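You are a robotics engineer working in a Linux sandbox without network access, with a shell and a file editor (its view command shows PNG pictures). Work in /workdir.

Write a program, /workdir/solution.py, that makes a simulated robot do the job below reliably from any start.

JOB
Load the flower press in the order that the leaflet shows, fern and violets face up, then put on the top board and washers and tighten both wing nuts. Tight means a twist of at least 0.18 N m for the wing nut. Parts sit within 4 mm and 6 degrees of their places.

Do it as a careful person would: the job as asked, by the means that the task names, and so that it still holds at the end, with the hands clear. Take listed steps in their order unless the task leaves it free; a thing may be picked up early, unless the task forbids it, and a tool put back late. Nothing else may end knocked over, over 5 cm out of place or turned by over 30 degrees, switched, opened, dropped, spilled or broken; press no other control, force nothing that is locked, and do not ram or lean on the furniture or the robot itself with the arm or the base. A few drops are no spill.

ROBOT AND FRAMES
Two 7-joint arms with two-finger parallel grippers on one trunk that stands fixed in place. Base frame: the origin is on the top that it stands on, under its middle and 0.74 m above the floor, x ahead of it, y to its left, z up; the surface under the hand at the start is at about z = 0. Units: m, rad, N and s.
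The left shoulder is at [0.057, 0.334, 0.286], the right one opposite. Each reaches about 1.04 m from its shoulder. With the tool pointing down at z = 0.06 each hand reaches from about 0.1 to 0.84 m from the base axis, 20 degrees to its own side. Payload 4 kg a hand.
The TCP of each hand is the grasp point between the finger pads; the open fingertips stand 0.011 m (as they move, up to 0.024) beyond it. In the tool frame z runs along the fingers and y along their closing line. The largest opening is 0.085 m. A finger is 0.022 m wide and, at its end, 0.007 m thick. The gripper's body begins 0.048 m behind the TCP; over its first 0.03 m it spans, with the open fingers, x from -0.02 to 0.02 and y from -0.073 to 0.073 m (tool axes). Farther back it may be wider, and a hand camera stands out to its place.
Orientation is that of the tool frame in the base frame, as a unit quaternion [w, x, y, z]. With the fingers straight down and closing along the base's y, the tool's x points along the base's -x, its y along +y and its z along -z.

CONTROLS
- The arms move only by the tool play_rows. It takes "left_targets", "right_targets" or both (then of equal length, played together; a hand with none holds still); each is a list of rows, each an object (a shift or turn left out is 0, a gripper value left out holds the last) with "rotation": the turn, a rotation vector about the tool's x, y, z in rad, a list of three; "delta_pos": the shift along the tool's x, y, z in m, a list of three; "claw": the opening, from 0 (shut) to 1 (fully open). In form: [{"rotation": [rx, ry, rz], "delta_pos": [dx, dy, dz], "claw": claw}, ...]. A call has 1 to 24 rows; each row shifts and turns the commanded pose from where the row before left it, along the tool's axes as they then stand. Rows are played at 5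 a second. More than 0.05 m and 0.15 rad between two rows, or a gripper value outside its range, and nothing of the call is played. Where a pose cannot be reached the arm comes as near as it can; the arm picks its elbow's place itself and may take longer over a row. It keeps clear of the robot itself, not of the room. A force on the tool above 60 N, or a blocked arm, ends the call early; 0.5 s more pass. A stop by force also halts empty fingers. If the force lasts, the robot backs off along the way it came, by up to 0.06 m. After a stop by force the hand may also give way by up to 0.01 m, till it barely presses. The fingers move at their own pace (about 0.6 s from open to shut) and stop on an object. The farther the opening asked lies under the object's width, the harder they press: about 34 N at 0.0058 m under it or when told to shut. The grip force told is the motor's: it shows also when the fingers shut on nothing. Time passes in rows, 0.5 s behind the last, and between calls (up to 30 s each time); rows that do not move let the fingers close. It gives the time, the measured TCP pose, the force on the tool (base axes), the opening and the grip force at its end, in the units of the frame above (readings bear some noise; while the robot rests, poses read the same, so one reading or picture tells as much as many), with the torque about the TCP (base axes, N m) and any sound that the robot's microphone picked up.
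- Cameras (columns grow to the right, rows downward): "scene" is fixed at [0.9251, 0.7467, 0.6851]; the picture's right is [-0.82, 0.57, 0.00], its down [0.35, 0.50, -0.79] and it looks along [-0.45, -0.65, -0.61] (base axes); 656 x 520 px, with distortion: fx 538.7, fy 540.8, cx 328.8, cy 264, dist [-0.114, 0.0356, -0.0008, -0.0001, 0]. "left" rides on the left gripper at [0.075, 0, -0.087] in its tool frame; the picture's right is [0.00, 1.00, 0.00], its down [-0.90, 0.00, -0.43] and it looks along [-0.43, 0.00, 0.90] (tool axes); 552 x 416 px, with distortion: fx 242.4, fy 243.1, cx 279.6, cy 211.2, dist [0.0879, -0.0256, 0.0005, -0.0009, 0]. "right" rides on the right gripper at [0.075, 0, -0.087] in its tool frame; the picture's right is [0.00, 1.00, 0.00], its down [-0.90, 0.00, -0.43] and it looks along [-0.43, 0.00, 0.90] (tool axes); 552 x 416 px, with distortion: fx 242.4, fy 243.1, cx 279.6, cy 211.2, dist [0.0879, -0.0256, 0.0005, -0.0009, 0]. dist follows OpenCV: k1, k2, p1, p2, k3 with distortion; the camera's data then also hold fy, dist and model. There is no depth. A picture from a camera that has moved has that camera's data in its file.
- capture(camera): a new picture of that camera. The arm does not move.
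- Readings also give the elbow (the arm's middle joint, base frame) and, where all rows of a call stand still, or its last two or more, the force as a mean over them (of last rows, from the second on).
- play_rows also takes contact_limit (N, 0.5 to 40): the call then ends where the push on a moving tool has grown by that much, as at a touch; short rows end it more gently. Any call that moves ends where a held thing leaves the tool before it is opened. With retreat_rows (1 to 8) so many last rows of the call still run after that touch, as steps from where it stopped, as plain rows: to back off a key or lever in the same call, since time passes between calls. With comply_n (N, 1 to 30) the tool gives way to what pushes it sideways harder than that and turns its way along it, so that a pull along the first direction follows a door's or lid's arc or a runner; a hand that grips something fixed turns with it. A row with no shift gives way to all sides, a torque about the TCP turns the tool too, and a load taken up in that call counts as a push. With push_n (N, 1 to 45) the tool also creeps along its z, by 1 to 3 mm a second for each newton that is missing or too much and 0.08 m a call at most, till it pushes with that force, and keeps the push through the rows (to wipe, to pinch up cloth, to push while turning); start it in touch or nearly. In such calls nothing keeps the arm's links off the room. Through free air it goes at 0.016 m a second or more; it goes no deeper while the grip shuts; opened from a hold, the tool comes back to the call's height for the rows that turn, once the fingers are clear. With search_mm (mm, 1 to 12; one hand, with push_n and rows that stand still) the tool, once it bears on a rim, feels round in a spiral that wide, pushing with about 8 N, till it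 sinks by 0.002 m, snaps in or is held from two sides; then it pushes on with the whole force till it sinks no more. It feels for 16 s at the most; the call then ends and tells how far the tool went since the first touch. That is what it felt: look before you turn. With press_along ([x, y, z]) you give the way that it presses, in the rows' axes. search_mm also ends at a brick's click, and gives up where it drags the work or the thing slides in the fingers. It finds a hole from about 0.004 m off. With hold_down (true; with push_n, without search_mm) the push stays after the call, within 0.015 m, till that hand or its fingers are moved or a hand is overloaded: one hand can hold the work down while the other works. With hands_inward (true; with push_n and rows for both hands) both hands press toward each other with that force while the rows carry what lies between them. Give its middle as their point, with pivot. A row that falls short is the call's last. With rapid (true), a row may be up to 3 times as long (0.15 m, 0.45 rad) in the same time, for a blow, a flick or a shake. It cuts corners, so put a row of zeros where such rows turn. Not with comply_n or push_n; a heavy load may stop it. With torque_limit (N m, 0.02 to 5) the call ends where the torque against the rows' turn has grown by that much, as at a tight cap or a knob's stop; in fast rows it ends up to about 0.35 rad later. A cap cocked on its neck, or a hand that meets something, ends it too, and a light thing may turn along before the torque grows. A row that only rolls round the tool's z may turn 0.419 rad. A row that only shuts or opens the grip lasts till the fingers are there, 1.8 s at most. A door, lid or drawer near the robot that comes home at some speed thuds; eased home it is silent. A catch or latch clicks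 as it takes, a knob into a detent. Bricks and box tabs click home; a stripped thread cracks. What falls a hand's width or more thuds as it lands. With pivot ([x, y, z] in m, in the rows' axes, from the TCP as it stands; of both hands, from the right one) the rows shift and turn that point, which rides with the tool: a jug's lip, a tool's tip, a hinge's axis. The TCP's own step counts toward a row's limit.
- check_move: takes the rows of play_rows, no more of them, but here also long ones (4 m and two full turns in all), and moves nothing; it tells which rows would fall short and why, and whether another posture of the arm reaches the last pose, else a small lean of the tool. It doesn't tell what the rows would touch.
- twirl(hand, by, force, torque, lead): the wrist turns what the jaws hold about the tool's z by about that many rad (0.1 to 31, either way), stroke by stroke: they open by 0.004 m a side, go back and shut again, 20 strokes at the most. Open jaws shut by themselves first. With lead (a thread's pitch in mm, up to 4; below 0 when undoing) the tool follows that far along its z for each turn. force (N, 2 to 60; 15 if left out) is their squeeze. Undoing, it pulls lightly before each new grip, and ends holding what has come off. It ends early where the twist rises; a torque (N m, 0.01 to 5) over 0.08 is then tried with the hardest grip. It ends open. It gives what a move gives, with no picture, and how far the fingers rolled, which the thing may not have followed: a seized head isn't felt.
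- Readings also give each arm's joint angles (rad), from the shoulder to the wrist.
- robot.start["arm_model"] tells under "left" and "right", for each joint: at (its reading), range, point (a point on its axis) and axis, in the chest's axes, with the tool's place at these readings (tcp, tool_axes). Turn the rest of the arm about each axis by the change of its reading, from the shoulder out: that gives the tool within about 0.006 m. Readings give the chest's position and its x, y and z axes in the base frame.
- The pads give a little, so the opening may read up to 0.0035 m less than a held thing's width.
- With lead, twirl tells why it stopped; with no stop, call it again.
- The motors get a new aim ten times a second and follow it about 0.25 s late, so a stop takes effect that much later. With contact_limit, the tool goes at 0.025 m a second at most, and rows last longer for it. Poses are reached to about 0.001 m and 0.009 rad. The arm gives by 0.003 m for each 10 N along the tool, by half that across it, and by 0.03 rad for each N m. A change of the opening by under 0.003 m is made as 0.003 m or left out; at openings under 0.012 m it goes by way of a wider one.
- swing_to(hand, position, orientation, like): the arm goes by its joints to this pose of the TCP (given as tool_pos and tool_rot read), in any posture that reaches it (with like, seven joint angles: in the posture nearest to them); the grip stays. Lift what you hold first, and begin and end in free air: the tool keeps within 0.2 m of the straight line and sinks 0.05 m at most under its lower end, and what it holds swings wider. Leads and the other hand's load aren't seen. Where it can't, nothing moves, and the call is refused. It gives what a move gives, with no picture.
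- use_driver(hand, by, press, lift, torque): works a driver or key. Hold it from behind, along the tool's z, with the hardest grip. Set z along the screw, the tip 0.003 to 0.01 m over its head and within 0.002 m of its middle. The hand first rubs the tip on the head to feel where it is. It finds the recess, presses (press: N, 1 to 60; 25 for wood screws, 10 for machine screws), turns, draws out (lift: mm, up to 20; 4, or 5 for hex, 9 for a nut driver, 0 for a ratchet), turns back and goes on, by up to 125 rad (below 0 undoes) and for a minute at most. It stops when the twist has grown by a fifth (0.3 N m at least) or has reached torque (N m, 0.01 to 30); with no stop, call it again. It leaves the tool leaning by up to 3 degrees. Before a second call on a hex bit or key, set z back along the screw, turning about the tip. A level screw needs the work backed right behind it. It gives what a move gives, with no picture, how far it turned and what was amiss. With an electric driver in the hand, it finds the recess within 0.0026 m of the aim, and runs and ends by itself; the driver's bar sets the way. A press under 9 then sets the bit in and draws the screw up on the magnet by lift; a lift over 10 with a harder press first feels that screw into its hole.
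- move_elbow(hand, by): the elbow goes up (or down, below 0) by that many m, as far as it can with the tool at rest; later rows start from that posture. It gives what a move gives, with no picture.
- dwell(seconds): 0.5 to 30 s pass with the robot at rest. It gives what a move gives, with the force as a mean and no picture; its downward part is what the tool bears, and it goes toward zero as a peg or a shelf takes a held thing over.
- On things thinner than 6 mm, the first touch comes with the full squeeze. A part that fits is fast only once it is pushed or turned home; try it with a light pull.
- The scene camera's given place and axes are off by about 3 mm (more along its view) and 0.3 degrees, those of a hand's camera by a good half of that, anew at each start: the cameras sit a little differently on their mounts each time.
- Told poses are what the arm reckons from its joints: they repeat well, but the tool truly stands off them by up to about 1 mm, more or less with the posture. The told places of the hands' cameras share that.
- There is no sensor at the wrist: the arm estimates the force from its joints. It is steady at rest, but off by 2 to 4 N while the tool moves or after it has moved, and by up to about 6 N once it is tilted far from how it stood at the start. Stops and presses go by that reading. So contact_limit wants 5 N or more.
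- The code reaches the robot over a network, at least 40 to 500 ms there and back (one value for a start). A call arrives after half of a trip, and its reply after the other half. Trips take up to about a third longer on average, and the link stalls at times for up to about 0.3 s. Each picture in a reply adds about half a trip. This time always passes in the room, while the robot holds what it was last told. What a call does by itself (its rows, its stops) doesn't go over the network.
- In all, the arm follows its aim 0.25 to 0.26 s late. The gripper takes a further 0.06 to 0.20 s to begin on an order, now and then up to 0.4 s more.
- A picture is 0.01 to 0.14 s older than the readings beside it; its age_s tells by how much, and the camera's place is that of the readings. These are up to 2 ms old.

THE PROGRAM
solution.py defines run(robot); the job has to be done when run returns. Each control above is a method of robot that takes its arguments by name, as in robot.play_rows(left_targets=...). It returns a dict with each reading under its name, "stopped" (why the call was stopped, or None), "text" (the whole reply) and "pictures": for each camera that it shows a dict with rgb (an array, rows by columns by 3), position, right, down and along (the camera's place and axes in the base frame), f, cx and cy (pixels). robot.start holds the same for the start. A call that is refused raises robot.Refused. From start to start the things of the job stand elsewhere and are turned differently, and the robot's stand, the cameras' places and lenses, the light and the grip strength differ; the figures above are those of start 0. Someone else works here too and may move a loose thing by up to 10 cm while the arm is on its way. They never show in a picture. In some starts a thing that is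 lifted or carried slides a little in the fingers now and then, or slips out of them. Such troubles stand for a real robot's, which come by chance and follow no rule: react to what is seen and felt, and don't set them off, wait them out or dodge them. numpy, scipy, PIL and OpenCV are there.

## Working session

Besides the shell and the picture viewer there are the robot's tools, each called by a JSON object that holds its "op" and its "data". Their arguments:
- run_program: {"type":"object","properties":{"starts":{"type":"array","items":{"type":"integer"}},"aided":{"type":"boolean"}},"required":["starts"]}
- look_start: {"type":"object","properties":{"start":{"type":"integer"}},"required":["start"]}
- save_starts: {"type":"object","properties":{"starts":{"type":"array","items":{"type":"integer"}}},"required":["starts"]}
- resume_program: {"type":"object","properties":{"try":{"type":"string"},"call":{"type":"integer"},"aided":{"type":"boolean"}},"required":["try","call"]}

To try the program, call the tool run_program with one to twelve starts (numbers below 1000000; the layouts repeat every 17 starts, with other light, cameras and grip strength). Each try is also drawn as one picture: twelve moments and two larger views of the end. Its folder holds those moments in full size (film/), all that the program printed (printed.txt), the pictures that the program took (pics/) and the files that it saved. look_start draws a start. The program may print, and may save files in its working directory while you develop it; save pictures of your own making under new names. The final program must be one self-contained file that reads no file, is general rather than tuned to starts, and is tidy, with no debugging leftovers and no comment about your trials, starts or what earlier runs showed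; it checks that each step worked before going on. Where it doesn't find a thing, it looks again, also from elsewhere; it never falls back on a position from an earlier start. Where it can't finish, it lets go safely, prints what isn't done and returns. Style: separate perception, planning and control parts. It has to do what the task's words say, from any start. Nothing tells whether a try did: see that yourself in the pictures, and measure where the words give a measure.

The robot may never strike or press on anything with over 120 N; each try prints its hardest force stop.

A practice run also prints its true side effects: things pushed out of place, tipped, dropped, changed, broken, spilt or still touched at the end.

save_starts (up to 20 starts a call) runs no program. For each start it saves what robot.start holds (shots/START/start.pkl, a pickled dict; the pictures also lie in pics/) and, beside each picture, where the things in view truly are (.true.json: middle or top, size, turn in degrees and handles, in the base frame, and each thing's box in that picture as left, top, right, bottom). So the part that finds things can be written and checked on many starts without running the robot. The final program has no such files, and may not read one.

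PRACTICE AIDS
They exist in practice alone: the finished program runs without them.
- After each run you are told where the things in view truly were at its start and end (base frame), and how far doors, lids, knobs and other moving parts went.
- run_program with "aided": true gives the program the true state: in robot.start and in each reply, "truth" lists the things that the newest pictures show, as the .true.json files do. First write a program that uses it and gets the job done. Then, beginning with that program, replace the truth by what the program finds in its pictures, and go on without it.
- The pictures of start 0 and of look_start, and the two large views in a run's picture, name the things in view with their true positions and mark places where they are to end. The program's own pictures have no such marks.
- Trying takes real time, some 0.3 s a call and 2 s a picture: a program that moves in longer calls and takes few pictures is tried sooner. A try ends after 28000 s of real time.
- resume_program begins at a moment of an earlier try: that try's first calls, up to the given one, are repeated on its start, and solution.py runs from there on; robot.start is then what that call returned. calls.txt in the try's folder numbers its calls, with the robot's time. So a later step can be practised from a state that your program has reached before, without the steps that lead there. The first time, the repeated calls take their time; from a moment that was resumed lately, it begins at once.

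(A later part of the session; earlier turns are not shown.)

{"op": "run_program", "data": {"starts": [13,4,5,12], "aided": true}}

```text
start 13: the program ran to its end; ended at 1240 s after 796 calls; force stops 0; side effects: none; picture: runs/042_start13/film.png
truly, at the start (base frame, m): press base middle [0.445, 0.021, 0.032], turned 45.0 degrees; vent card middle [0.375, -0.248, 0.016], turned 41.0 degrees; fern blotter middle [0.603, 0.183, 0.015], turned 43.0 degrees; cover blotter middle [0.266, -0.125, 0.015], turned 41.0 degrees; vent card middle [0.212, -0.063, 0.016], turned 41.0 degrees; violet blotter middle [0.321, -0.186, 0.015], turned 41.0 degrees; cover blotter middle [0.714, 0.062, 0.015], turned 43.0 degrees; vent card middle [0.659, 0.122, 0.016], turned 43.0 degrees; top board middle [0.547, 0.243, 0.02], turned 43.0 degrees; washer middle [0.166, -0.214, 0.015], turned 41.0 degrees; washer middle [0.702, 0.273, 0.015], turned 43.0 degrees; wing nut middle [0.207, -0.277, 0.012], turned 117.0 degrees; wing nut middle [0.756, 0.214, 0.016], turned 133.0 degrees; flower press leaflet middle [0.235, 0.207, 0.133], turned 43.0 degrees; right sheet rack middle [0.65, 0.17, 0.009], turned 43.0 degrees; left sheet rack middle [0.274, -0.173, 0.009], turned 41.0 degrees
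truly, at the end (base frame, m): press base middle [0.446, 0.021, 0.032], turned 45.0 degrees; vent card middle [0.446, 0.021, 0.024], turned 45.0 degrees; fern blotter middle [0.447, 0.021, 0.027], turned -135.0 degrees; cover blotter middle [0.603, 0.183, 0.015], turned 43.0 degrees; vent card middle [0.467, 0.001, 0.022], turned 45.0 degrees; violet blotter middle [0.321, -0.186, 0.015], turned 41.0 degrees; cover blotter middle [0.714, 0.062, 0.015], turned 43.0 degrees; vent card middle [0.659, 0.122, 0.016], turned 43.0 degrees; top board middle [0.547, 0.243, 0.02], turned 43.0 degrees; washer middle [0.166, -0.214, 0.015], turned 41.0 degrees; washer middle [0.702, 0.273, 0.015], turned 43.0 degrees; wing nut middle [0.207, -0.277, 0.012], turned 117.0 degrees; wing nut middle [0.756, 0.214, 0.016], turned 133.0 degrees
Trouble: injected drop.
Trouble: injected drop.
Trouble: the press is not where it was.
Trouble: the press is not where it was.
Trouble: the press is not where it was.
Trouble: the press is not where it was.
Trouble: the press is not where it was.
Trouble: the press is not where it was.
Trouble: the press is not where it was.
Trouble: the press is not where it was.
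Trouble: the fern blotter slipped out of the right hand.
Trouble: injected drop.
Trouble: the press is not where it was.
Trouble: the press is not where it was.
Trouble: the press is not where it was.
Trouble: the press is not where it was.
Trouble: the press is not where it was.
Trouble: the press is not where it was.
Trouble: the press is not where it was.
Trouble: the press is not where it was.
Trouble: the press is not where it was.
Trouble: the press is not where it was.
Trouble: the press is not where it was.
Trouble: the press is not where it was.
Trouble: the press is not where it was.
Giving up, as a step failed 14 times. Not done: loading the layers and the top board, finding the washers and the wing nuts, putting on the washers, putting on the wing nuts, tightening the wing nuts.
robot time 1239.5 cpu 58 pics 141

start 4: the program ran to its end; ended at 405 s after 284 calls; force stops 0; side effects: none; picture: runs/042_start4/film.png
truly, at the start (base frame, m): press base middle [0.45, -0.02, 0.032], turned 90.0 degrees; vent card middle [0.608, -0.248, 0.016], turned 94.0 degrees; fern blotter middle [0.418, 0.235, 0.015], turned 83.0 degrees; cover blotter middle [0.444, -0.26, 0.015], turned 94.0 degrees; vent card middle [0.362, -0.266, 0.016], turned 94.0 degrees; violet blotter middle [0.526, -0.254, 0.015], turned 94.0 degrees; cover blotter middle [0.581, 0.216, 0.015], turned 83.0 degrees; vent card middle [0.499, 0.226, 0.016], turned 83.0 degrees; top board middle [0.336, 0.245, 0.02], turned 83.0 degrees; washer middle [0.455, -0.394, 0.015], turned 94.0 degrees; washer middle [0.434, 0.368, 0.015], turned 83.0 degrees; wing nut middle [0.525, -0.402, 0.013], turned -34.0 degrees; wing nut middle [0.514, 0.359, 0.016], turned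 173.0 degrees; right sheet rack middle [0.462, 0.256, 0.009], turned 83.0 degrees; left sheet rack middle [0.487, -0.283, 0.009], turned 94.0 degrees; flower press leaflet middle [0.169, -0.026, 0.133], turned 89.0 degrees
truly, at the end (base frame, m): press base middle [0.469, -0.019, 0.032], turned 79.0 degrees; vent card middle [0.608, -0.248, 0.016], turned 94.0 degrees; fern blotter middle [0.47, -0.02, 0.024], turned -101.0 degrees; cover blotter middle [0.444, -0.26, 0.015], turned 94.0 degrees; vent card middle [0.469, -0.019, 0.022], turned 79.0 degrees; violet blotter middle [0.526, -0.254, 0.015], turned 94.0 degrees; cover blotter middle [0.47, -0.019, 0.026], turned 79.0 degrees; vent card middle [0.499, 0.226, 0.016], turned 83.0 degrees; top board middle [0.336, 0.245, 0.02], turned 83.0 degrees; washer middle [0.455, -0.394, 0.015], turned 94.0 degrees; washer middle [0.434, 0.368, 0.015], turned 83.0 degrees; wing nut middle [0.524, -0.401, 0.013], turned -34.0 degrees; wing nut middle [0.514, 0.359, 0.016], turned 173.0 degrees
Trouble: injected drop.
Trouble: injected drop.
Trouble: the fern blotter slipped out of the right hand.
Trouble: injected drop.
Giving up, as end of test. Not done: loading the layers and the top board, finding the washers and the wing nuts, putting on the washers, putting on the wing nuts, tightening the wing nuts.
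robot time 404.5 cpu 37 pics 50

start 5: the program ran to its end; ended at 300 s after 184 calls; force stops 0; side effects: none; picture: runs/042_start5/film.png
truly, at the start (base frame, m): press base middle [0.418, -0.006, 0.032], turned 112.0 degrees; vent card middle [0.353, -0.261, 0.016], turned 43.0 degrees; fern blotter middle [0.599, 0.203, 0.015], turned 48.0 degrees; cover blotter middle [0.242, -0.141, 0.015], turned 43.0 degrees; vent card middle [0.186, -0.08, 0.016], turned 43.0 degrees; violet blotter middle [0.298, -0.201, 0.015], turned 43.0 degrees; cover blotter middle [0.722, 0.094, 0.015], turned 48.0 degrees; vent card middle [0.66, 0.149, 0.016], turned 48.0 degrees; top board middle [0.538, 0.258, 0.02], turned 48.0 degrees; washer middle [0.144, -0.233, 0.015], turned 43.0 degrees; washer middle [0.689, 0.303, 0.015], turned 48.0 degrees; wing nut middle [0.199, -0.291, 0.016], turned 133.0 degrees; wing nut middle [0.749, 0.249, 0.016], turned 138.0 degrees; right sheet rack middle [0.647, 0.195, 0.009], turned 48.0 degrees; flower press leaflet middle [0.227, 0.2, 0.133], turned 42.0 degrees; left sheet rack middle [0.251, -0.188, 0.009], turned 43.0 degrees
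truly, at the end (base frame, m): press base middle [0.397, -0.014, 0.032], turned 122.0 degrees; vent card middle [0.353, -0.261, 0.016], turned 43.0 degrees; fern blotter middle [0.398, -0.014, 0.024], turned -58.0 degrees; cover blotter middle [0.395, -0.014, 0.026], turned 122.0 degrees; vent card middle [0.397, -0.014, 0.022], turned -58.0 degrees; violet blotter middle [0.298, -0.201, 0.015], turned 43.0 degrees; cover blotter middle [0.722, 0.094, 0.015], turned 48.0 degrees; vent card middle [0.66, 0.149, 0.016], turned 48.0 degrees; top board middle [0.538, 0.258, 0.02], turned 48.0 degrees; washer middle [0.144, -0.233, 0.015], turned 43.0 degrees; washer middle [0.689, 0.303, 0.015], turned 48.0 degrees; wing nut middle [0.199, -0.291, 0.016], turned 133.0 degrees; wing nut middle [0.749, 0.249, 0.016], turned 138.0 degrees
Trouble: injected drop.
Trouble: injected drop.
Giving up, as end of test. Not done: loading the layers and the top board, finding the washers and the wing nuts, putting on the washers, putting on the wing nuts, tightening the wing nuts.
robot time 300.1 cpu 14 pics 30

start 12: the program ran to its end; ended at 1454 s after 896 calls; force stops 0; side effects: none; picture: runs/042_start12/film.png
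truly, at the start (base frame, m): press base middle [0.486, -0.013, 0.032], turned 3.0 degrees; vent card middle [0.636, -0.22, 0.016], turned 85.0 degrees; fern blotter middle [0.489, 0.236, 0.015], turned 93.0 degrees; cover blotter middle [0.472, -0.206, 0.015], turned 85.0 degrees; vent card middle [0.391, -0.199, 0.016], turned 85.0 degrees; violet blotter middle [0.554, -0.213, 0.015], turned 85.0 degrees; cover blotter middle [0.653, 0.245, 0.015], turned 93.0 degrees; vent card middle [0.571, 0.24, 0.016], turned 93.0 degrees; top board middle [0.407, 0.231, 0.02], turned 93.0 degrees; washer middle [0.462, -0.339, 0.015], turned 85.0 degrees; washer middle [0.482, 0.369, 0.015], turned 93.0 degrees; wing nut middle [0.51, -0.358, 0.013], turned -25.0 degrees; wing nut middle [0.562, 0.374, 0.016], turned -177.0 degrees; left sheet rack middle [0.511, -0.235, 0.009], turned 85.0 degrees; flower press leaflet middle [0.219, -0.012, 0.133], turned 92.0 degrees; right sheet rack middle [0.528, 0.264, 0.009], turned 93.0 degrees
truly, at the end (base frame, m): press base middle [0.488, 0.031, 0.032], turned 3.0 degrees; vent card middle [0.636, -0.221, 0.016], turned 85.0 degrees; fern blotter middle [0.488, 0.04, 0.047], turned 3.0 degrees; cover blotter middle [0.472, -0.206, 0.015], turned 85.0 degrees; vent card middle [0.489, 0.031, 0.022], turned 4.0 degrees; violet blotter middle [0.554, -0.213, 0.015], turned 85.0 degrees; cover blotter middle [0.653, 0.245, 0.015], turned 93.0 degrees; vent card middle [0.571, 0.24, 0.016], turned 93.0 degrees; top board middle [0.407, 0.231, 0.02], turned 93.0 degrees; washer middle [0.462, -0.34, 0.015], turned 85.0 degrees; washer middle [0.482, 0.369, 0.015], turned 93.0 degrees; wing nut middle [0.512, -0.359, 0.013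], turned -25.0 degrees; wing nut middle [0.562, 0.374, 0.016], turned -177.0 degrees
Trouble: injected drop.
Trouble: the vent card slipped out of the right hand.
Trouble: injected drop.
Trouble: the next part is nowhere to be seen or out of reach.
Trouble: the next part is nowhere to be seen or out of reach.
Trouble: the next part is nowhere to be seen or out of reach.
Trouble: the next part is nowhere to be seen or out of reach.
Trouble: the next part is nowhere to be seen or out of reach.
Trouble: the next part is nowhere to be seen or out of reach.
Trouble: the next part is nowhere to be seen or out of reach.
Trouble: the next part is nowhere to be seen or out of reach.
Trouble: the next part is nowhere to be seen or out of reach.
Trouble: the next part is nowhere to be seen or out of reach.
Trouble: the next part is nowhere to be seen or out of reach.
Trouble: the next part is nowhere to be seen or out of reach.
Trouble: the next part is nowhere to be seen or out of reach.
Giving up, as a step failed 14 times. Not done: loading the layers and the top board, finding the washers and the wing nuts, putting on the washers, putting on the wing nuts, tightening the wing nuts.
robot time 1454.1 cpu 115 pics 235
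```

```bash
cd /workdir; grep -n -E "examine_layer|close_on|drag|tug|INJECT|measure_press|search_press|====" runs/042_start13/trace.txt | cut -c1-230 | head -24; echo; grep -n -E "examine_layer|close_on|drag|tug|INJECT|measure_press|search_press|====" runs/042_start12/trace.txt | cut -c1-230 | head -30;  echo; grep -n -E "examine_layer|close_on|drag|tug|INJECT|====" runs/042_start4/trace.txt | cut -c1-230 | head -40
```

```text
18:  68.1 w   78 close_on right Grasp([211.2 -63.   29.2][-138.7    0.    -0. ] feel=False c0) <vent card [211.2 -63.   15.7] y41.3 t0.0 r0 s1.00> -> None gap 0.05 F 27.7 J [ 1.1  0.6  0.1  2.3 -0.1  0.3 -0.2]
22:  77.8 w   94 INJECTED vent card [453.   12.9  20. ] 0.08
25:  80.1 w   98 measure_press V6 -> True <press base [444.6  21.8  20. ] y45.0 t0.0 r0 s0.84>
29:  95.0 w  117 !! examine_layer <vent card [455.  15.  45.] y40.0 t0.0 r0 s0.79> NotThere no vent card lies where one was expected
46: 171.7 w  211 close_on left Grasp([ 375.1 -248.1   30.8][41.5  0.  -0. ] feel=False c0) <vent card [ 375.1 -248.1   17.3] y41.5 t0.0 r0 s1.00> -> None gap 0.05 F 27.0 J [ 1.   1.1 -0.2  0.9  0.2  1.1  1.2]
50: 177.1 w  225 measure_press V20 -> True <press base [446.2  21.3  20. ] y45.2 t0.0 r0 s0.77>
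56: 196.2 w  260 measure_press V22 -> True <press base [445.8  20.7  20. ] y45.3 t0.0 r0 s0.59>
58: 196.2 w  260 load_layer True vent card -> None ======
65: 213.8 w  283 close_on left Grasp([603.3 182.1  30.9][42.8  0.  -0. ] feel=False c0) <fern blotter [603.3 182.1  16.4] y42.8 t0.0 r0 s1.00> -> None gap 0.05 F 27.7 J [ 0.1  0.9 -0.3  1.4  0.3  0.9  1.9]
69: 223.0 w  302 INJECTED fern blotter [438.7  41.8  20. ] 0.08
72: 224.7 w  305 measure_press V24 -> False <press base [445.8  20.7  20. ] y45.3 t0.0 r0 s0.59>
76: 239.2 w  323 examine_layer <fern blotter [415.  55.  10.] y50.0 t0.0 r0 s0.77> -> <fern blotter [429.8  50.9  22.8] y47.0 t14.5 r-0 s1.00> 
82: 252.0 w  344 close_on left Grasp([429.6  56.1  39.5][44.5  9.4 14.7] feel=False c25) <fern blotter [429.9  51.   22.8] y46.9 t14.5 r-0 s1.00> -> None gap 0.05 F 27.2 J [ 0.3  0.7 -0.3  2.  -0.2  0.2  2. ]
86: 257.5 w  362 measure_press V29 -> False <press base [446.4  20.6  20. ] y45.4 t0.0 r0 s0.51>
89: 259.9 w  369 measure_press V30 -> False <press base [446.6  20.8  20. ] y45.5 t0.0 r0 s0.49>
92: 262.3 w  375 measure_press V31 -> False <press base [446.5  20.6  20. ] y45.4 t0.0 r0 s0.49>
102: 289.2 w  418 measure_press V34 -> True <press base [446.1  20.9  20. ] y45.4 t0.0 r0 s0.57>
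103: 289.2 w  418 measure_press V34 -> True <press base [446.1  20.9  20. ] y45.4 t0.0 r0 s0.55>
110: 303.2 w  437 close_on left Grasp([602.3 183.8  30.2][-137.4   -0.2   -0.1] feel=False c0) <fern blotter [602.3 183.8  15.7] y-137.4 t1.4 r0 s1.00> -> None gap 0.05 F 28.0 J [ 0.3  0.9  0.1  1.4 -0.1  0.8 -0.9]
114: 309.1 w  453 measure_press V36 -> False <press base [446.5  20.9  20. ] y45.4 t0.0 r0 s0.47>
117: 312.3 w  459 measure_press V37 -> False <press base [446.5  20.9  20. ] y45.4 t0.0 r0 s0.47>
127: 330.9 w  491 measure_press V39 -> True <press base [445.7  20.9  20. ] y45.4 t0.0 r0 s0.59>
128: 330.9 w  491 measure_press V39 -> True <press base [445.8  20.9  20. ] y45.4 t0.0 r0 s0.59>
135: 344.6 w  509 close_on left Grasp([210.6 -66.9  30.3][41.4 -0.2 -0. ] feel=False c0) <fern blotter [210.6 -66.9  15.8] y41.3 t1.9 r0 s1.00> -> None gap 0.05 F 28.0 J [ 1.   0.7 -0.3  1.9  0.4  0.6  0.9]

13:  57.8 w   69 close_on right Grasp([ 391.1 -197.3   30.4][84.9  0.  -0. ] feel=False c0) <vent card [ 391.1 -197.3   16.9] y84.9 t0.0 r0 s1.00> -> None gap 0.05 F 42.7 J [ 0.6  0.6  0.3  2.2 -0.4  0.4 -1.6]
17:  68.3 w   86 INJECTED vent card [489.6 -61.9  20. ] 0.035
20:  69.8 w   88 measure_press V6 -> True <press base [486.6 -11.9  20. ] y3.4 t0.0 r0 s0.54>
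24:  84.4 w  107 examine_layer <vent card [495. -70.  10.] y0.0 t0.0 r0 s0.48> -> <vent card [490.5 -64.7  13.1] y3.5 t24.4 r0 s0.75> 
30: 101.3 w  132 tug right [558.6  -7.8  69.7][93.4  0.   0. ] [556.5  27.1  69.7][93.4  0.   0. ] -> None [555.3  27.  130.6][-266.2   -0.2    0.1]
32: 104.8 w  137 measure_press V10 -> True <press base [486.4  10.2  20. ] y13.1 t0.0 r0 s0.92>
36: 109.9 w  145 examine_layer <vent card [490.5 -64.7  13.1] y3.5 t24.4 r0 s0.75> -> <vent card [490.7 -65.8  12.8] y4.0 t25.6 r0 s0.95> 
42: 129.6 w  173 tug right [416.2  -6.1  69.7][103.1   0.    0. ] [414.1  28.8  69.7][103.1   0.    0. ] -> None [415.   28.8 128.5][-257.2   -0.2    0. ]
44: 133.1 w  178 measure_press V13 -> True <press base [487.8  31.7  20. ] y3.1 t0.0 r0 s0.96>
48: 139.2 w  186 examine_layer <vent card [490.7 -65.8  12.8] y4.0 t25.6 r0 s0.95> -> <vent card [491.7 -63.3   3. ] y4.3 t0.0 r0 s0.83> 
55: 158.8 w  215 close_on right Grasp([495.8 -62.7  24.5][-175.6   19.5   -0. ] feel=True c99) <vent card [490.8 -63.1   3. ] y4.4 t0.0 r0 s0.88> -> None gap 0.05 F 42.4 J [ 0.7  0.7  0.   2.   0.7  0.2 -1.3]
59: 165.3 w  231 measure_press V17 -> True <press base [488.2  31.5  20. ] y3.2 t0.0 r0 s1.00>
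63: 178.5 w  250 measure_press V19 -> True <press base [487.4  29.6  20. ] y3.2 t0.0 r0 s0.86>
67: 191.6 w  269 examine_layer <vent card [510. 105.  10.] y90.0 t0.0 r0 s0.89> -> <vent card [512.1 115.3  21.5] y91.2 t1.7 r-2 s0.98> 
73: 208.3 w  298 close_on left Grasp([512.2 115.2  35. ][-88.9  -1.7  -0. ] feel=False c0) <vent card [512.2 114.8  21.5] y91.1 t1.7 r-2 s0.96> -> None gap 0.05 F 43.5 J [ 0.7  0.8  0.4  1.7 -0.5  0.7 -1.6]
77: 213.2 w  311 measure_press V24 -> True <press base [487.3  30.   20. ] y3.3 t0.0 r0 s1.00>
83: 227.9 w  345 measure_press V26 -> True <press base [487.6  29.9  20. ] y3.4 t0.0 r0 s1.00>
85: 227.9 w  345 load_layer True vent card -> None ======
93: 243.1 w  368 close_on left Grasp([488.8 234.6  30.3][-86.7   0.   -0. ] feel=False c0) <fern blotter [488.8 234.6  15.8] y93.3 t0.0 r0 s1.00> -> None gap 0.05 F 41.4 J [ 0.5  0.7  0.4  1.9 -0.5  0.6 -1.4]
97: 253.0 w  389 INJECTED fern blotter [487.   39.9  20. ] 0.076
100: 254.4 w  391 measure_press V28 -> True <press base [487.6  30.1  20. ] y3.4 t0.0 r0 s0.88>
104: 266.7 w  409 !! examine_layer <fern blotter [490.  40.  45.] y5.0 t0.0 r0 s0.91> NotThere no fern blotter lies where one was expected
110: 290.6 w  438 !! examine_layer <fern blotter [755. 250.  10.] y20.0 t0.0 r0 s0.65> NotThere no fern blotter lies where one was expected
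113: 297.3 w  447 !! examine_layer <fern blotter [765. 250.  45.] y15.0 t0.0 r0 s0.52> NotThere no fern blotter lies where one was expected
122: 354.6 w  516 measure_press V46 -> True <press base [487.5  29.9  20. ] y3.4 t0.0 r0 s0.88>
126: 368.3 w  534 !! examine_layer <fern blotter [490.  40.  45.] y5.0 t0.0 r0 s0.91> NotThere no fern blotter lies where one was expected
133: 404.6 w  575 !! examine_layer <fern blotter [785. 390.  45.] y0.0 t0.0 r0 s0.61> NotThere no fern blotter lies where one was expected
143: 447.3 w  627 measure_press V62 -> True <press base [488.2  31.9  20. ] y3.3 t0.0 r0 s0.88>
148: 463.0 w  647 !! examine_layer <fern blotter [490.  40.  45.] y5.0 t0.0 r0 s0.91> NotThere no fern blotter lies where one was expected
162: 532.4 w  728 measure_press V76 -> True <press base [488.   31.9  20. ] y3.3 t0.0 r0 s0.88>

16:  59.5 w   70 close_on right Grasp([ 362.9 -264.8   30.1][94.3  0.  -0. ] feel=False c0) <vent card [ 362.9 -264.8   16.6] y94.3 t0.0 r0 s1.00> -> None gap 0.05 F 21.0 J [ 0.4  0.6  0.3  2.3 -0.4  0.3 -1.3]
20:  69.0 w   85 INJECTED vent card [392.7 -19.2  20. ] 0.028
27:  82.6 w  102 examine_layer <vent card [385. -20.  10.] y90.0 t0.0 r0 s0.67> -> <vent card [389.3 -18.   13.6] y89.9 t28.1 r-1 s0.90> 
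33: 112.0 w  154 tug right [450.7  52.8  69.7][135.   0.   0.] [485.7  52.   69.7][135.   0.   0.] -> None [485.3  52.8 128.1][-224.9    0.2    0.3]
39: 118.4 w  164 examine_layer <vent card [389.3 -18.   13.6] y89.9 t28.1 r-1 s0.90> -> <vent card [387.1 -19.3   3. ] y89.9 t0.0 r0 s0.86> 
46: 136.3 w  189 close_on right Grasp([387.2 -11.9  24.5][89.8 19.5 -0. ] feel=True c93) <vent card [387.2 -18.9   3. ] y89.8 t0.0 r0 s0.94> -> None gap 0.05 F 19.4 J [ 1.1  0.9  0.4  1.6 -0.1  1.  -2.3]
58: 154.2 w  228 load_layer True vent card -> None ======
65: 165.1 w  242 close_on right Grasp([418.7 236.5  30.7][83.4  0.  -0. ] feel=False c0) <fern blotter [418.7 236.5  16.2] y83.4 t0.0 r0 s1.00> -> None gap 0.05 F 22.0 J [ 1.1  1.1  0.4  0.9 -0.4  1.2 -2.5]
69: 172.1 w  254 INJECTED fern blotter [522.8  -7.9  20. ] 0.035
76: 184.2 w  270 examine_layer <fern blotter [545.   0.  10.] y80.0 t0.0 r0 s0.94> -> <fern blotter [540.9  -9.7   2. ] y78.4 t0.0 r0 s1.00> 
79: 200.1 w  299 drag right [540.9  -9.7  26. ][153.4   0.    0. ] [566.9 -22.7  26. ][153.4   0.    0. ] -> None [566.5 -21.2  79.3][-206.6   -0.     0.1]
83: 203.1 w  305 examine_layer <fern blotter [561.7 -20.1   2. ] y78.4 t0.0 r0 s1.00> -> <fern blotter [563.2 -18.1   2. ] y78.4 t0.0 r0 s0.89> 
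90: 221.2 w  331 close_on right Grasp([565.1 -11.5  24.5][78.4 19.5  0. ] feel=True c93) <fern blotter [563.6 -18.3   2. ] y78.4 t0.0 r0 s1.00> -> None gap 0.05 F 21.2 J [ 0.9  1.2  0.5  0.9 -0.3  1.4 -2.3]
101: 250.2 w  376 examine_layer <fern blotter [415. -10.  10.] y160.0 t0.0 r0 s0.89> -> <fern blotter [416.4  -2.6  18.9] y174.2 t11.2 r-11 s1.00> 
107: 261.0 w  392 close_on left Grasp([413.8  -2.4  33.1][174.2  11.   -1.8] feel=False c0) <fern blotter [416.5  -3.1  18.9] y174.2 t11.2 r-11 s1.00> -> None gap 0.05 F 20.8 J [ 0.8  0.7  0.   1.9  0.2  0.4 -0.9]
119: 275.5 w  422 load_layer True fern blotter -> None ======
126: 285.8 w  437 close_on left Grasp([580.5 216.3  30.3][-96.4   0.   -0. ] feel=False c0) <cover blotter [580.5 216.3  15.8] y83.6 t0.0 r0 s1.00> -> None gap 0.05 F 21.0 J [ 0.4  0.9  0.3  1.5 -0.3  0.8 -1.4]
130: 292.8 w  450 INJECTED cover blotter [453.1 -15.8  20. ] 0.078
137: 311.4 w  472 !! examine_layer <cover blotter [210. 190.  45.] y0.0 t0.0 r0 s0.50> NotThere no cover blotter lies where one was expected
141: 318.1 w  483 examine_layer <cover blotter [465. -20.  10.] y80.0 t0.0 r0 s0.72> -> <cover blotter [453.1 -15.1  43.9] y78.5 t57.5 r0 s0.61> 
144: 334.1 w  513 drag right [457.  -15.9  84.7][3.5 0.  0. ] [373.2 -21.1  84.7][3.5 0.  0. ] -> None [414.2 -18.7  97.7][ 3.4  0.1 -0.2]
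148: 337.2 w  519 examine_layer <cover blotter [386.  -19.3  43.9] y78.5 t57.5 r0 s0.61> -> <cover blotter [400.7  -3.4   2. ] y78.2 t0.0 r0 s1.00> 
151: 352.7 w  546 drag right [400.7  -3.4  26. ][3.2 0.  0. ] [371.7  -5.1  26. ][3.2 0.  0. ] -> None [372.2  -5.3  79.5][3.3 0.1 0.1]
155: 355.8 w  551 examine_layer <cover blotter [377.5  -4.7   2. ] y78.2 t0.0 r0 s1.00> -> <cover blotter [378.9  -3.3   2. ] y78.6 t0.0 r0 s1.00> 
162: 381.5 w  585 close_on left Grasp([376.2 -11.1  24.5][-101.2   19.5   -0. ] feel=True c93) <cover blotter [377.6  -4.3   2. ] y78.8 t0.0 r0 s1.00> -> None gap 0.05 F 19.6 J [ 1.1  0.9  0.2  1.5  0.1  1.  -2.4]
174: 399.9 w  625 load_layer True cover blotter -> None ======
```

```bash
cd /workdir && cat src/10_perception.py
```

```text
# ======================================================================================
# Perception: pictures and colours
# ======================================================================================

# A tone is log(red / green), log(green / blue) and the mean log brightness.
MATERIALS = [("table", 0.15, 0.26, 4.98), ("rack", 0.01, 0.02, 4.62), ("wood", 0.27, 0.16, 4.38),
             ("vent card", 0.26, 0.43, 4.90), ("cover blotter", 0.03, 0.05, 5.40),
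             ("fern blotter", -0.19, 0.34, 5.06), ("fern blotter", -0.33, 0.42, 4.35),
             ("violet blotter", 0.29, -0.05, 5.28), ("violet blotter", 0.30, -0.50, 4.55),
             ("brass", 0.27, 0.85, 4.40), ("dark", 0.06, 0.10, 3.20)]
MATERIAL_TONES = np.array([row[1:] for row in MATERIALS], np.float32)
TONE_SPREAD = np.array([0.05, 0.06, 0.24], np.float32)
WORK_AREA = np.array([[-0.10, -0.70], [0.95, 0.70]])


def tone_of(colours):
    logs = np.log(colours + 4)
    return np.stack([logs[..., 0] - logs[..., 1], logs[..., 1] - logs[..., 2], logs.mean(axis=-1)], axis=-1)


def material_costs(tones):
    return (((tones[..., None, :] - MATERIAL_TONES) / TONE_SPREAD) ** 2).sum(axis=-1)


def material_of(kind):
    return "wood" if kind in ("top board", "press base", "closed press") else kind


def pixel_values(image, pixels):
    flat = pixels.reshape(-1, 2).astype(np.float32)
    padded = np.resize(flat, (-(-len(flat) // 1024), 1024, 2))
    values = cv2.remap(image, padded, None, cv2.INTER_LINEAR, borderMode=cv2.BORDER_REPLICATE)
    return values.reshape(-1, *image.shape[2:])[:len(flat)].reshape(*pixels.shape[:-1], *image.shape[2:])


class View:
    """A picture with the place of its camera and, for a hand's camera, of the tool."""

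    def __init__(self, picture):
        self.rgb = picture["rgb"].astype(np.float32)
        self.camera = Body(np.array(picture["position"], float),
                           np.column_stack([picture[axis] for axis in ("right", "down", "along")]))
        self.focal = np.array([picture["f"], picture.get("fy", picture["f"])])
        self.centre = np.array([picture["cx"], picture["cy"]])
        self.distortion = np.array(picture.get("dist", np.zeros(5)), float)
        self.hidden = np.zeros(self.rgb.shape[:2], np.uint8)
        self.tool = None

    @property
    def eye(self):
        return self.camera.position

    def project(self, points, camera=None):
        local = (camera or self.camera).to_local(points)
        flat = np.clip(local[..., :2] / np.maximum(local[..., 2:], 1e-3), -1.35, 1.35)
        x, y = flat[..., 0], flat[..., 1]
        k1, k2, p1, p2, k3 = self.distortion
        r2 = x * x + y * y
        scale = 1 + r2 * (k1 + r2 * (k2 + r2 * k3)) + 2 * (p1 * y + p2 * x)
        return np.stack([x * scale + p2 * r2, y * scale + p1 * r2], axis=-1) * self.focal + self.centre

    def ray(self, pixel):
        flat = cv2.undistortPoints(((pixel - self.centre) / self.focal).reshape(1, 1, 2), np.eye(3), self.distortion)
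        return self.camera.axes @ unit(np.append(flat[0, 0], 1.0))

    def inside(self, pixels, margin=1):
        return ((pixels >= margin) & (pixels <= np.array(self.rgb.shape[1::-1]) - 1 - margin)).all(axis=-1)

    def sees(self, points, margin=1):
        """Whether the points are in the picture and not behind what is known to hide them."""
        pixels = self.project(points)
        seen = self.inside(pixels, margin) & (self.camera.to_local(points)[..., 2] > 0.02)
        return seen & (pixel_values(self.hidden, pixels) == 0)

    def pixel_size(self, point):
        return self.camera.to_local(point)[2] / self.focal[0]

    def behind(self, *things):
        """This view, with what lies behind these convex things (given by their corners) left out."""
        view = copy.copy(self)
        mask = np.zeros_like(self.hidden)
        for corners in things:
            cv2.fillConvexPoly(mask, cv2.convexHull(self.project(corners).round().astype(np.int32)), 255)
        view.hidden = self.hidden | cv2.dilate(mask, np.ones((5, 5)))
        return view

    @cached_property
    def cast(self):
        """How the tones in this picture differ from the usual ones, judged by what stands on the table."""
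        ground = ground_grid(0.012, 0.0).reshape(-1, 3)
        ground = ground[self.sees(ground) & (np.linalg.norm(ground - [0.45, 0, 0], axis=1) < 0.55)]
        cast = np.zeros(3, np.float32)
        tones = tone_of(pixel_values(self.rgb, self.project(ground))) if len(ground) else np.zeros((0, 3))
        for _ in range(6):
            nearest = material_costs(tones - cast).argmin(axis=1)
            plain = nearest < 2
            if plain.sum() > 20:
                cast = np.median(tones[plain] - MATERIAL_TONES[nearest[plain]], axis=0).astype(np.float32)
        return cast

    @cached_property
    def tones(self):
        return tone_of(cv2.GaussianBlur(self.rgb, (0, 0), 0.7)) - self.cast

    @cached_property
    def shares(self):
        costs = material_costs(self.tones)
        odds = np.exp(-0.5 * (costs - costs.min(axis=-1, keepdims=True)))
        return odds / odds.sum(axis=-1, keepdims=True)

    def share(self, *materials):
        """For each pixel, how surely it shows one of these materials."""
        return self.shares[..., [row[0] in materials for row in MATERIALS]].sum(axis=-1)

    def share_at(self, points, *materials):
        points = points[self.sees(points)]
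        return pixel_values(self.share(*materials), self.project(points)).mean() if len(points) else 0.0


def finger_parts(gap):
    """The corners of the fingers' pads and links, in tool axes."""
    tip, inner = fingertip_depth(gap), gap / 2
    pad = [(x, inner + y, tip + z) for x in (-0.011, 0.011)
           for y, z in ((0, 0), (0.007, 0), (0, -0.038), (0.014, -0.034))]
    link = [(x, y, z) for x in (-0.019, 0.019)
            for y, z in ((inner + 0.002, tip - 0.040), (inner + 0.016, tip - 0.034), (0.012, -0.070),
                         (inner + 0.034, tip - 0.055), (0.070, -0.070))]
    palm = [(x, y, z) for x, z in ((0.019, -0.048), (-0.019, -0.048), (0.037, -0.078)) for y in (0, 0.035)]
    return [np.array(part) * [1, side, 1] for part in (pad, link, palm) for side in (1, -1)]


def ground_grid(step, height):
    x, y = np.meshgrid(*(np.arange(low, high, step) for low, high in WORK_AREA.T))
    return np.stack([x, y, np.full_like(x, height)], axis=-1)


# ======================================================================================
# Perception: the leaflet
# ======================================================================================

PANEL_PITCH = np.array([0.0803, -0.0873])
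FIRST_PANEL = np.array([-0.1605, 0.2265])
PANEL_SLOPE = -0.3                  # of the layers that the panels show
PRINTED_TONES = {"vent card": (0.27, 0.55, -0.50), "cover blotter": (0.0, 0.04, -0.12),
                 "fern blotter": (-0.25, 0.28, -0.45), "violet blotter": (0.28, -0.08, -0.42),
                 "top board": (0.25, 0.08, -1.05)}          # against the paper


def panel_middle(index):
    return FIRST_PANEL + PANEL_PITCH * [index % 5, index // 5]


def leaflet_pattern(step):
    """Points on the leaflet with the brightness that its print has there."""
    def at(u, v):
        return int(1000 * u + 500 * LEAFLET_WIDTH), int(1000 * v)

    sheet = np.ones(at(LEAFLET_WIDTH / 2, LEAFLET_LENGTH)[::-1], np.float32)
    cv2.rectangle(sheet, at(-0.195, 0.274), at(0.016, 0.295), 0.6, -1)
    cv2.rectangle(sheet, at(0.047, 0.018), at(0.195, 0.074), 0.25, -1)
    cv2.line(sheet, at(-0.080, 0.060), at(0.0, 0.036), 0.25, 40)
    for index in range(11):
        u, v = panel_middle(index)
        cv2.line(sheet, at(u - 0.022, v - 0.005), at(u + 0.022, v - 0.019), 0.6, 25)
    u, v = (grid.ravel() for grid in np.meshgrid(np.arange(step / 2, LEAFLET_WIDTH, step),
                                                 np.arange(step / 2, LEAFLET_LENGTH, step)))
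    brightness = pixel_values(cv2.GaussianBlur(sheet, (0, 0), 450 * step), 1000 * np.column_stack([u, v]))
    return np.column_stack([u - LEAFLET_WIDTH / 2, v, 0 * u]), unit(brightness - brightness.mean())


def leaflet_at(x, y, yaw):
    return Body(np.array([x, y, 0.0]), turn_z(yaw) @ turn([np.pi / 2 - LEAFLET_LEAN, 0, 0]), "leaflet")


def find_leaflet(view):
    """The leaflet's pose, with the likeness of the picture to its print as the score."""
    def likeness(feet, yaw, pattern, grey):
        pixels = view.project(feet[:, None] + leaflet_at(0, 0, yaw).to_world(pattern[0]))
        values = pixel_values(grey, pixels)
        paper = np.minimum(1, np.median(values, axis=1) / 100)
        return unit(values - values.mean(axis=1, keepdims=True)) @ pattern[1] * view.inside(pixels).mean(axis=1) * paper

    grey = view.rgb.mean(axis=2) / np.exp(view.cast[2])
    feet = ground_grid(0.02, 0.0).reshape(-1, 3)
    feet = feet[view.inside(view.project(feet + 0.1 * UP)) & (np.linalg.norm(feet - [0.4, 0, 0], axis=1) < 0.5)]
    blurred, coarse, guesses = cv2.GaussianBlur(grey, (0, 0), 0.010 * view.focal[0]), leaflet_pattern(0.028), []
    for yaw in np.radians(np.arange(0, 360, 10)):
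        facing = feet[unit(view.eye - feet) @ leaflet_at(0, 0, yaw).axes[:, 2] > 0.25]
        if len(facing):
            scores = likeness(facing, yaw, coarse, blurred)
            guesses += [(scores[i], *facing[i, :2], yaw) for i in np.argsort(-scores)[:3]]
    sharp, fine, best = cv2.GaussianBlur(grey, (0, 0), 1.5), leaflet_pattern(0.008), Body.level(0, 0, 0, 0)
    for _, *guess in sorted(guesses, reverse=True)[:12]:
        guess, score = climb(lambda p: likeness(np.array([[p[0], p[1], 0]]), p[2], fine, sharp)[0],
                             np.array(guess), np.array([0.012, 0.012, 0.08]), 120)
        if score > best.score:
            best = leaflet_at(*guess)
            best.score = score
    return best


def read_leaflet(view, leaflet, kinds):
    """Orders these layers as the panels show them. Also tells how badly the worst panel matches."""
    def tone_along(middle, reach, shift):
        along = np.linspace(-reach, reach, 21)
        spots = np.vstack([middle + np.column_stack([along, PANEL_SLOPE * along + shift + across])
                           for across in (-0.0015, 0.0, 0.0015)])
        return tone_of(pixel_values(view.rgb, view.project(leaflet.to_world(np.c_[spots, 0 * spots[:, 0]]))).mean(0))

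    def costs_at(shift):
        tones = np.array([tone_along(panel_middle(index), 0.022, shift) - tone_along(panel_middle(index), 0.010, 0.020)
                          for index in range(1, len(kinds) + 1)])
        return np.linalg.norm((tones[:, None] - [PRINTED_TONES[kind] for kind in kinds]) / [0.1, 0.13, 0.25], axis=-1)

    readings = []
    for costs in map(costs_at, np.linspace(-0.004, 0.004, 9)):
        panels, chosen = linear_sum_assignment(costs)
        readings.append((costs[panels, chosen].sum(), [kinds[i] for i in chosen], costs[panels, chosen].max()))
    return min(readings)[1:]


def climb(score, start, steps, tries):
    """Maximises score from start by the simplex method. Returns the place and its score."""
    result = minimize(lambda x: -score(start + x * steps), np.zeros(len(start)), method="Nelder-Mead",
                      options={"initial_simplex": np.eye(len(start) + 1, len(start), -1), "maxfev": tries,
                               "xatol": 0.02, "fatol": np.inf})
    return start + result.x * steps, -result.fun


# ======================================================================================
# Perception: the boxes, which are the press base, the layers and the racks
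# ======================================================================================

BOX_SIZE = {**LAYER_SIZE, "press base": BASE_SIZE, "closed press": BASE_SIZE, "rack": RACK_SIZE}
LYING = np.array([0.02, 0.02, 0, 0, 0, 0.2])        # how far a pose may be off, for each freedom
HELD = np.array([0.006, 0.0005, 0.003, 0.01, 0.08, 0.01])
ANYHOW = np.array([0.02, 0.02, 0.01, 0.15, 0.15, 0.2])
BLOOM = 0.27                        # bright areas look this many pixels too wide
MOUNT_SPREAD = np.array([0.0012, 0.0012, 0.004, 0.002, 0.002, 0.002])


def in_plain_sight(view, leaflet, points):
    """Whether the view shows these points, with neither the fingers nor the leaflet in front of them."""
    if leaflet is None:
        return view.sees(points)
    near, far = leaflet.to_local(view.eye), leaflet.to_local(points)
    crossing = near + (far - near) * (near[2] / np.where(far[..., 2:] == near[2], 1e-9, near[2] - far[..., 2:]))
    half = np.array([LEAFLET_WIDTH, LEAFLET_LENGTH]) / 2
    on_sheet = np.abs(crossing[..., :2] - [0, half[1]]) < half + 0.006
    return view.sees(points) & ~(on_sheet.all(axis=-1) & (near[2] * far[..., 2] < 0))


def find_boxes(view, leaflet, kind, top, count, under=()):
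    """The likeliest places for a level box of this kind, with its top at that height, under these materials."""
    step, size = 0.005, np.array(BOX_SIZE[kind])
    ground = ground_grid(step, top)
    materials = (material_of(kind), *under)
    evidence = np.where(in_plain_sight(view, leaflet, ground),
                        pixel_values(view.share(*materials), view.project(ground)), 0.3)
    half = int(np.hypot(*size[:2]) / 2 / step) + 6
    offsets = np.stack(np.meshgrid(*[np.arange(-half, half + 1) * step] * 2), axis=-1)
    yaws, scores = np.radians(np.arange(0, 180, 5)), []
    for yaw in yaws:
        excess = (np.abs(offsets @ turn_z(yaw)[:2, :2]) - size[:2] / 2).max(axis=-1)
        within, around = (excess < 0) & (excess > -0.035), (excess > 0.003) & (excess < 0.022)
        scores.append(cv2.filter2D(evidence, -1, within / within.sum() - around / around.sum(),
                                   borderType=cv2.BORDER_CONSTANT))
    best, best_yaw, found = np.max(scores, axis=0), yaws[np.argmax(scores, axis=0)], []
    while len(found) < count and best.max() > 0.25:
        peak = np.unravel_index(best.argmax(), best.shape)
        found.append(Body.level(*ground[peak][:2], top, best_yaw[peak], kind, best[peak]))
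        best[(np.abs(found[-1].to_local(ground)[..., :2]) < size[:2] * 0.7).all(axis=-1)] = 0
    return found


def corners_of(body):
    """The corners of a box, whose own point is the middle of its top, or of a brass part."""
    if body.kind in BRASS_CORNERS:
        return body.to_world(BRASS_CORNERS[body.kind])
    return body.to_world(np.array(list(itertools.product((-0.5, 0.5), (-0.5, 0.5), (-1, 0)))) * BOX_SIZE[body.kind])


def box_outline(kind, eye):
    """Points on the outline that a box shows to the eye, with the outward direction at each.

    The top board's sides merge with its shadow, so only its top face counts. The closed press has
    the sides of its base and the ends of its top board.
    """
    size, points, outward = BOX_SIZE[kind], [], []
    bevel = 0.001 if size is BASE_SIZE else 0.0
    for axis, sign in itertools.product((0, 1), (1, -1)):
        side = np.zeros((24 if axis else 12, 3))
        side[:, axis] = sign * size[axis] / 2
        side[:, 1 - axis] = np.linspace(-1, 1, len(side)) * (size[1 - axis] / 2 - 0.005)
        side[:, 2] = bevel - size[2] if sign * eye[axis] > size[axis] / 2 and kind != "top board" else -bevel
        if kind == "closed press" and axis == 0:
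            side[:, 1:] = side[:, 1:] * [0.6, 0] + [0, FULL_STACK]
        points.append(side)
        outward.append(np.tile(sign * np.eye(3)[axis], (len(side), 1)))
    return np.vstack(points), np.vstack(outward)


@dataclass
class Edges:
    """Where points of a box's outline were found in a view."""
    view: View
    points: np.ndarray
    on_end: np.ndarray
    pixels: np.ndarray
    normals: np.ndarray
    weights: np.ndarray

    def misses(self, body, camera=None):
        return ((self.view.project(body.to_world(self.points), camera) - self.pixels) * self.normals).sum(axis=1)


def find_edges(view, body, reach):
    """Searches across the expected outline, within reach, for the edge of the box's own colour."""
    points, outward = box_outline(body.kind, body.to_local(view.eye))
    seen = view.sees(body.to_world(points), 3)
    points, outward = points[seen], outward[seen]
    if len(points) < 8:
        return None
    pixels = view.project(body.to_world(points))
    along = unit(view.project(body.to_world(points + 0.001 * np.cross(UP, outward))) - pixels)
    normals = along[:, ::-1] * [1, -1]
    outside = view.project(body.to_world(points + 0.001 * outward)) - pixels
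    normals *= np.sign((outside * normals).sum(axis=1))[:, None]

    span = max(2.0, reach / view.pixel_size(body.position))
    offsets = np.arange(-span - 4, span + 4, 0.5)
    lines = pixels[:, None] + offsets[:, None] * normals[:, None]
    colours = np.mean([pixel_values(view.rgb, lines + aside * along[:, None]) for aside in (-1.5, -0.5, 0.5, 1.5)], 0)
    inner = body.to_world(np.maximum(points, [-1, -1, 0]) - 0.005 * outward)
    inner = inner[view.sees(inner)] if view.sees(inner).sum() > 4 else inner
    own = np.median(tone_of(pixel_values(view.rgb, view.project(inner))), axis=0)
    difference = tone_of(colours) - own
    alike = np.exp(-0.5 * ((difference / [0.09, 0.11, 0.45]) ** 2).sum(axis=-1))
    if BOX_SIZE[body.kind] is BASE_SIZE:
        alike[difference[..., 2] < -0.15] = 1.0     # its shaded sides
    slope = np.linalg.norm(ndimage.gaussian_filter1d(colours, 1.2, axis=1, order=1), axis=-1)
    merit = (slope * np.roll(alike, 5, axis=1) * (1 - 0.7 * np.roll(alike, -5, axis=1))
             * (slope >= ndimage.maximum_filter1d(slope, 3, axis=1)) * np.exp(-0.5 * (offsets / span) ** 2))
    rows, best = np.arange(len(points)), merit[:, 5:-5].argmax(axis=1) + 5
    before, peak, after = (slope[rows, best + shift] for shift in (-1, 0, 1))
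    found = offsets[best] + np.clip(0.25 * (after - before) / np.maximum(2 * peak - before - after, 1e-6), -0.5, 0.5)
    found += BLOOM * np.sign((colours[rows, best + 4] - colours[rows, best - 4]).sum(axis=1))
    return Edges(view, points, outward[:, 0] != 0, pixels + found[:, None] * normals, normals,
                 np.minimum(1.0, merit[rows, best] / 1.2))


def best_change(misses, spread, tolerance):
    """The change of the freedoms that best cancels misses(change), heeding their spread and not strays."""
    free = spread > 0

    def change(scaled):
        return np.eye(len(spread))[free].T @ scaled * spread

    def residuals(scaled):
        errors, weights = misses(change(scaled))
        return np.concatenate([weights * np.sign(errors) * np.sqrt(np.log1p((errors / tolerance) ** 2)), scaled])

    return change(least_squares(residuals, np.zeros(free.sum()), method="lm", diff_step=None, xtol=1e-4).x)


def fit_box(views, guess, spread=LYING, reach=0.012):
    """Fits a box to its outline in these views. The score is the part of the outline that was found."""
    body, edges = guess, []
    for stage in (1.0, 0.6, 0.3, 0.1):
        edges = [found for found in (find_edges(view, body, reach * stage) for view in views) if found]
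        if not edges:
            return Body(guess.position, guess.axes, guess.kind, 0.0)
        weights = np.concatenate([found.weights for found in edges])
        change = best_change(lambda c: (np.concatenate([found.misses(guess.moved(c[:3], c[3:])) for found in edges]),
                                        weights), spread, 0.4 + 2.5 * stage)
        body = guess.moved(change[:3], change[3:])
    hits = np.concatenate([(np.abs(found.misses(body)) < 1.2) * found.weights for found in edges])
    on_end = np.concatenate([found.on_end for found in edges])
    body.score = min(hits[part].sum() / max(part.sum(), least) for part, least in ((on_end, 8), (~on_end, 14)))
    return body


def find_racks(view, leaflet):
    racks = find_boxes(view, leaflet, "rack", RACK_SIZE[2], 2, (*LAYER_SIZE, "wood", "dark"))
    return [fit_box([view], rack) for rack in racks if rack.score > 0.68]


def lies_at(view, expected):
    """Whether the view shows this box within a few millimetres of where it is expected."""
    box = fit_box([view], expected, np.array([0.004, 0.004, 0.003, 0.015, 0.06, 0.04]), 0.006)
    error = np.abs(corners_of(box) - corners_of(expected)).max(axis=0)
    return bool(box.score > 0.5 and has_its_colour(view, box) and (error < [0.004, 0.004, 0.007]).all())


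def has_its_colour(view, body):
    size = BOX_SIZE[body.kind]
    rim = [(u * size[0], side * (size[1] / 2 - 0.005), 0) for u in np.linspace(-0.46, 0.46, 15) for side in (1, -1)]
    materials = (body.kind, "rack") if body.kind == "cover blotter" else (material_of(body.kind),)
    return view.share_at(body.to_world(rim), *materials) > 0.5


def recognise_box(views, leaflet, guess, spread=LYING, under=()):
    """The box that was last known to be at guess, also if it has been moved a little; else None."""
    def attempts():
        yield guess
        nearby = find_boxes(views[0], leaflet, guess.kind, guess.position[2], 3, under)
        yield from (box for box in nearby if np.linalg.norm(box.position - guess.position) < 0.14)

    for attempt in attempts():
        box = fit_box(views, attempt, spread)
        if box.score > 0.55 and has_its_colour(views[0], box):
            return box
    return None


def shows_its_print(view, layer):
    """Whether a blotter has the dark fern or violets on its upper face."""
    points = layer.to_world([(x, y, 0) for x in np.linspace(-0.06, 0.06, 40) for y in np.linspace(-0.018, 0.018, 12)])
    brightness = pixel_values(view.tones[..., 2], view.project(points[view.sees(points)]))
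    return np.percentile(brightness, 85) - np.percentile(brightness, 5) > 0.45


def find_fallen(views, leaflet, guess):
    """A layer near guess that may lie at any height and slope, from two views; None if they show none."""
    half = np.array(LAYER_SIZE[guess.kind][:2]) / 2
    grid = np.array([(x, y) for x in np.arange(-0.114, 0.115, 0.006) for y in np.arange(-0.042, 0.043, 0.004)])
    excess = (np.abs(grid) - half).max(axis=1)
    within, around = (excess < -0.001) & (excess > -0.012), (excess > 0.001) & (excess < 0.012)
    points = np.column_stack([grid, np.zeros(len(grid))])[within | around]
    weights = (within / within.sum() - around / around.sum())[within | around]
    shares = [np.where(view.hidden, np.float32(0.4), view.share(material_of(guess.kind))) for view in views]

    def support(layer):
        seen = [pixel_values(share, view.project(layer.to_world(points))) for view, share in zip(views, shares)]
        return np.mean(seen, axis=0) @ weights - apart(layer, guess)

    def improved(start):
        change, _ = climb(lambda c: support(start.moved(c[:3], c[3:])), np.zeros(6), np.repeat([0.008, 0.12], 3), 400)
        return start.moved(change[:3], change[3:])

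    starts = [box.moved(np.zeros(3), [0, slope, 0]) for top in (0.004, 0.018, 0.035, 0.05, 0.068)
              for box in find_boxes(views[0], leaflet, guess.kind, top, 3) if apart(box, guess) < 0.15
              for slope in (-0.3, 0, 0.3)]
    rough = max(map(improved, sorted([guess, *starts], key=support)[-4:]), key=support)
    layer = fit_box(views, improved(rough), ANYHOW, 0.006)
    if layer.tilt < 0.035:
        layer.axes = turn_z(layer.yaw)
    return layer if layer.score > 0.45 and has_its_colour(views[0], layer) else None


def fit_mount(views, press):
    """How a hand's camera sits off its told place, from views of the press base from several sides."""
    mount = np.zeros(6)
    body = press
    told = [view.camera for view in views]
    for reach in (0.004, 0.002, 0.001):
        edges = [find_edges(view, body, reach) for view in views]
        weights = np.concatenate([found.weights for found in edges])

        def misses(change):
            moved = press.moved(change[:3], change[3:6])
            return np.concatenate([found.misses(moved, camera.moved(change[6:9], change[9:]))
                                   for found, camera in zip(edges, told)]), weights

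        change = best_change(misses, np.concatenate([LYING + [0, 0, 0.0005, 0, 0, 0], MOUNT_SPREAD]), 0.4 + 300 * reach)
        body, mount = press.moved(change[:3], change[3:6]), change[6:]
        for view, camera in zip(views, told):
            view.camera = camera.moved(mount[:3], mount[3:])
    return mount
```

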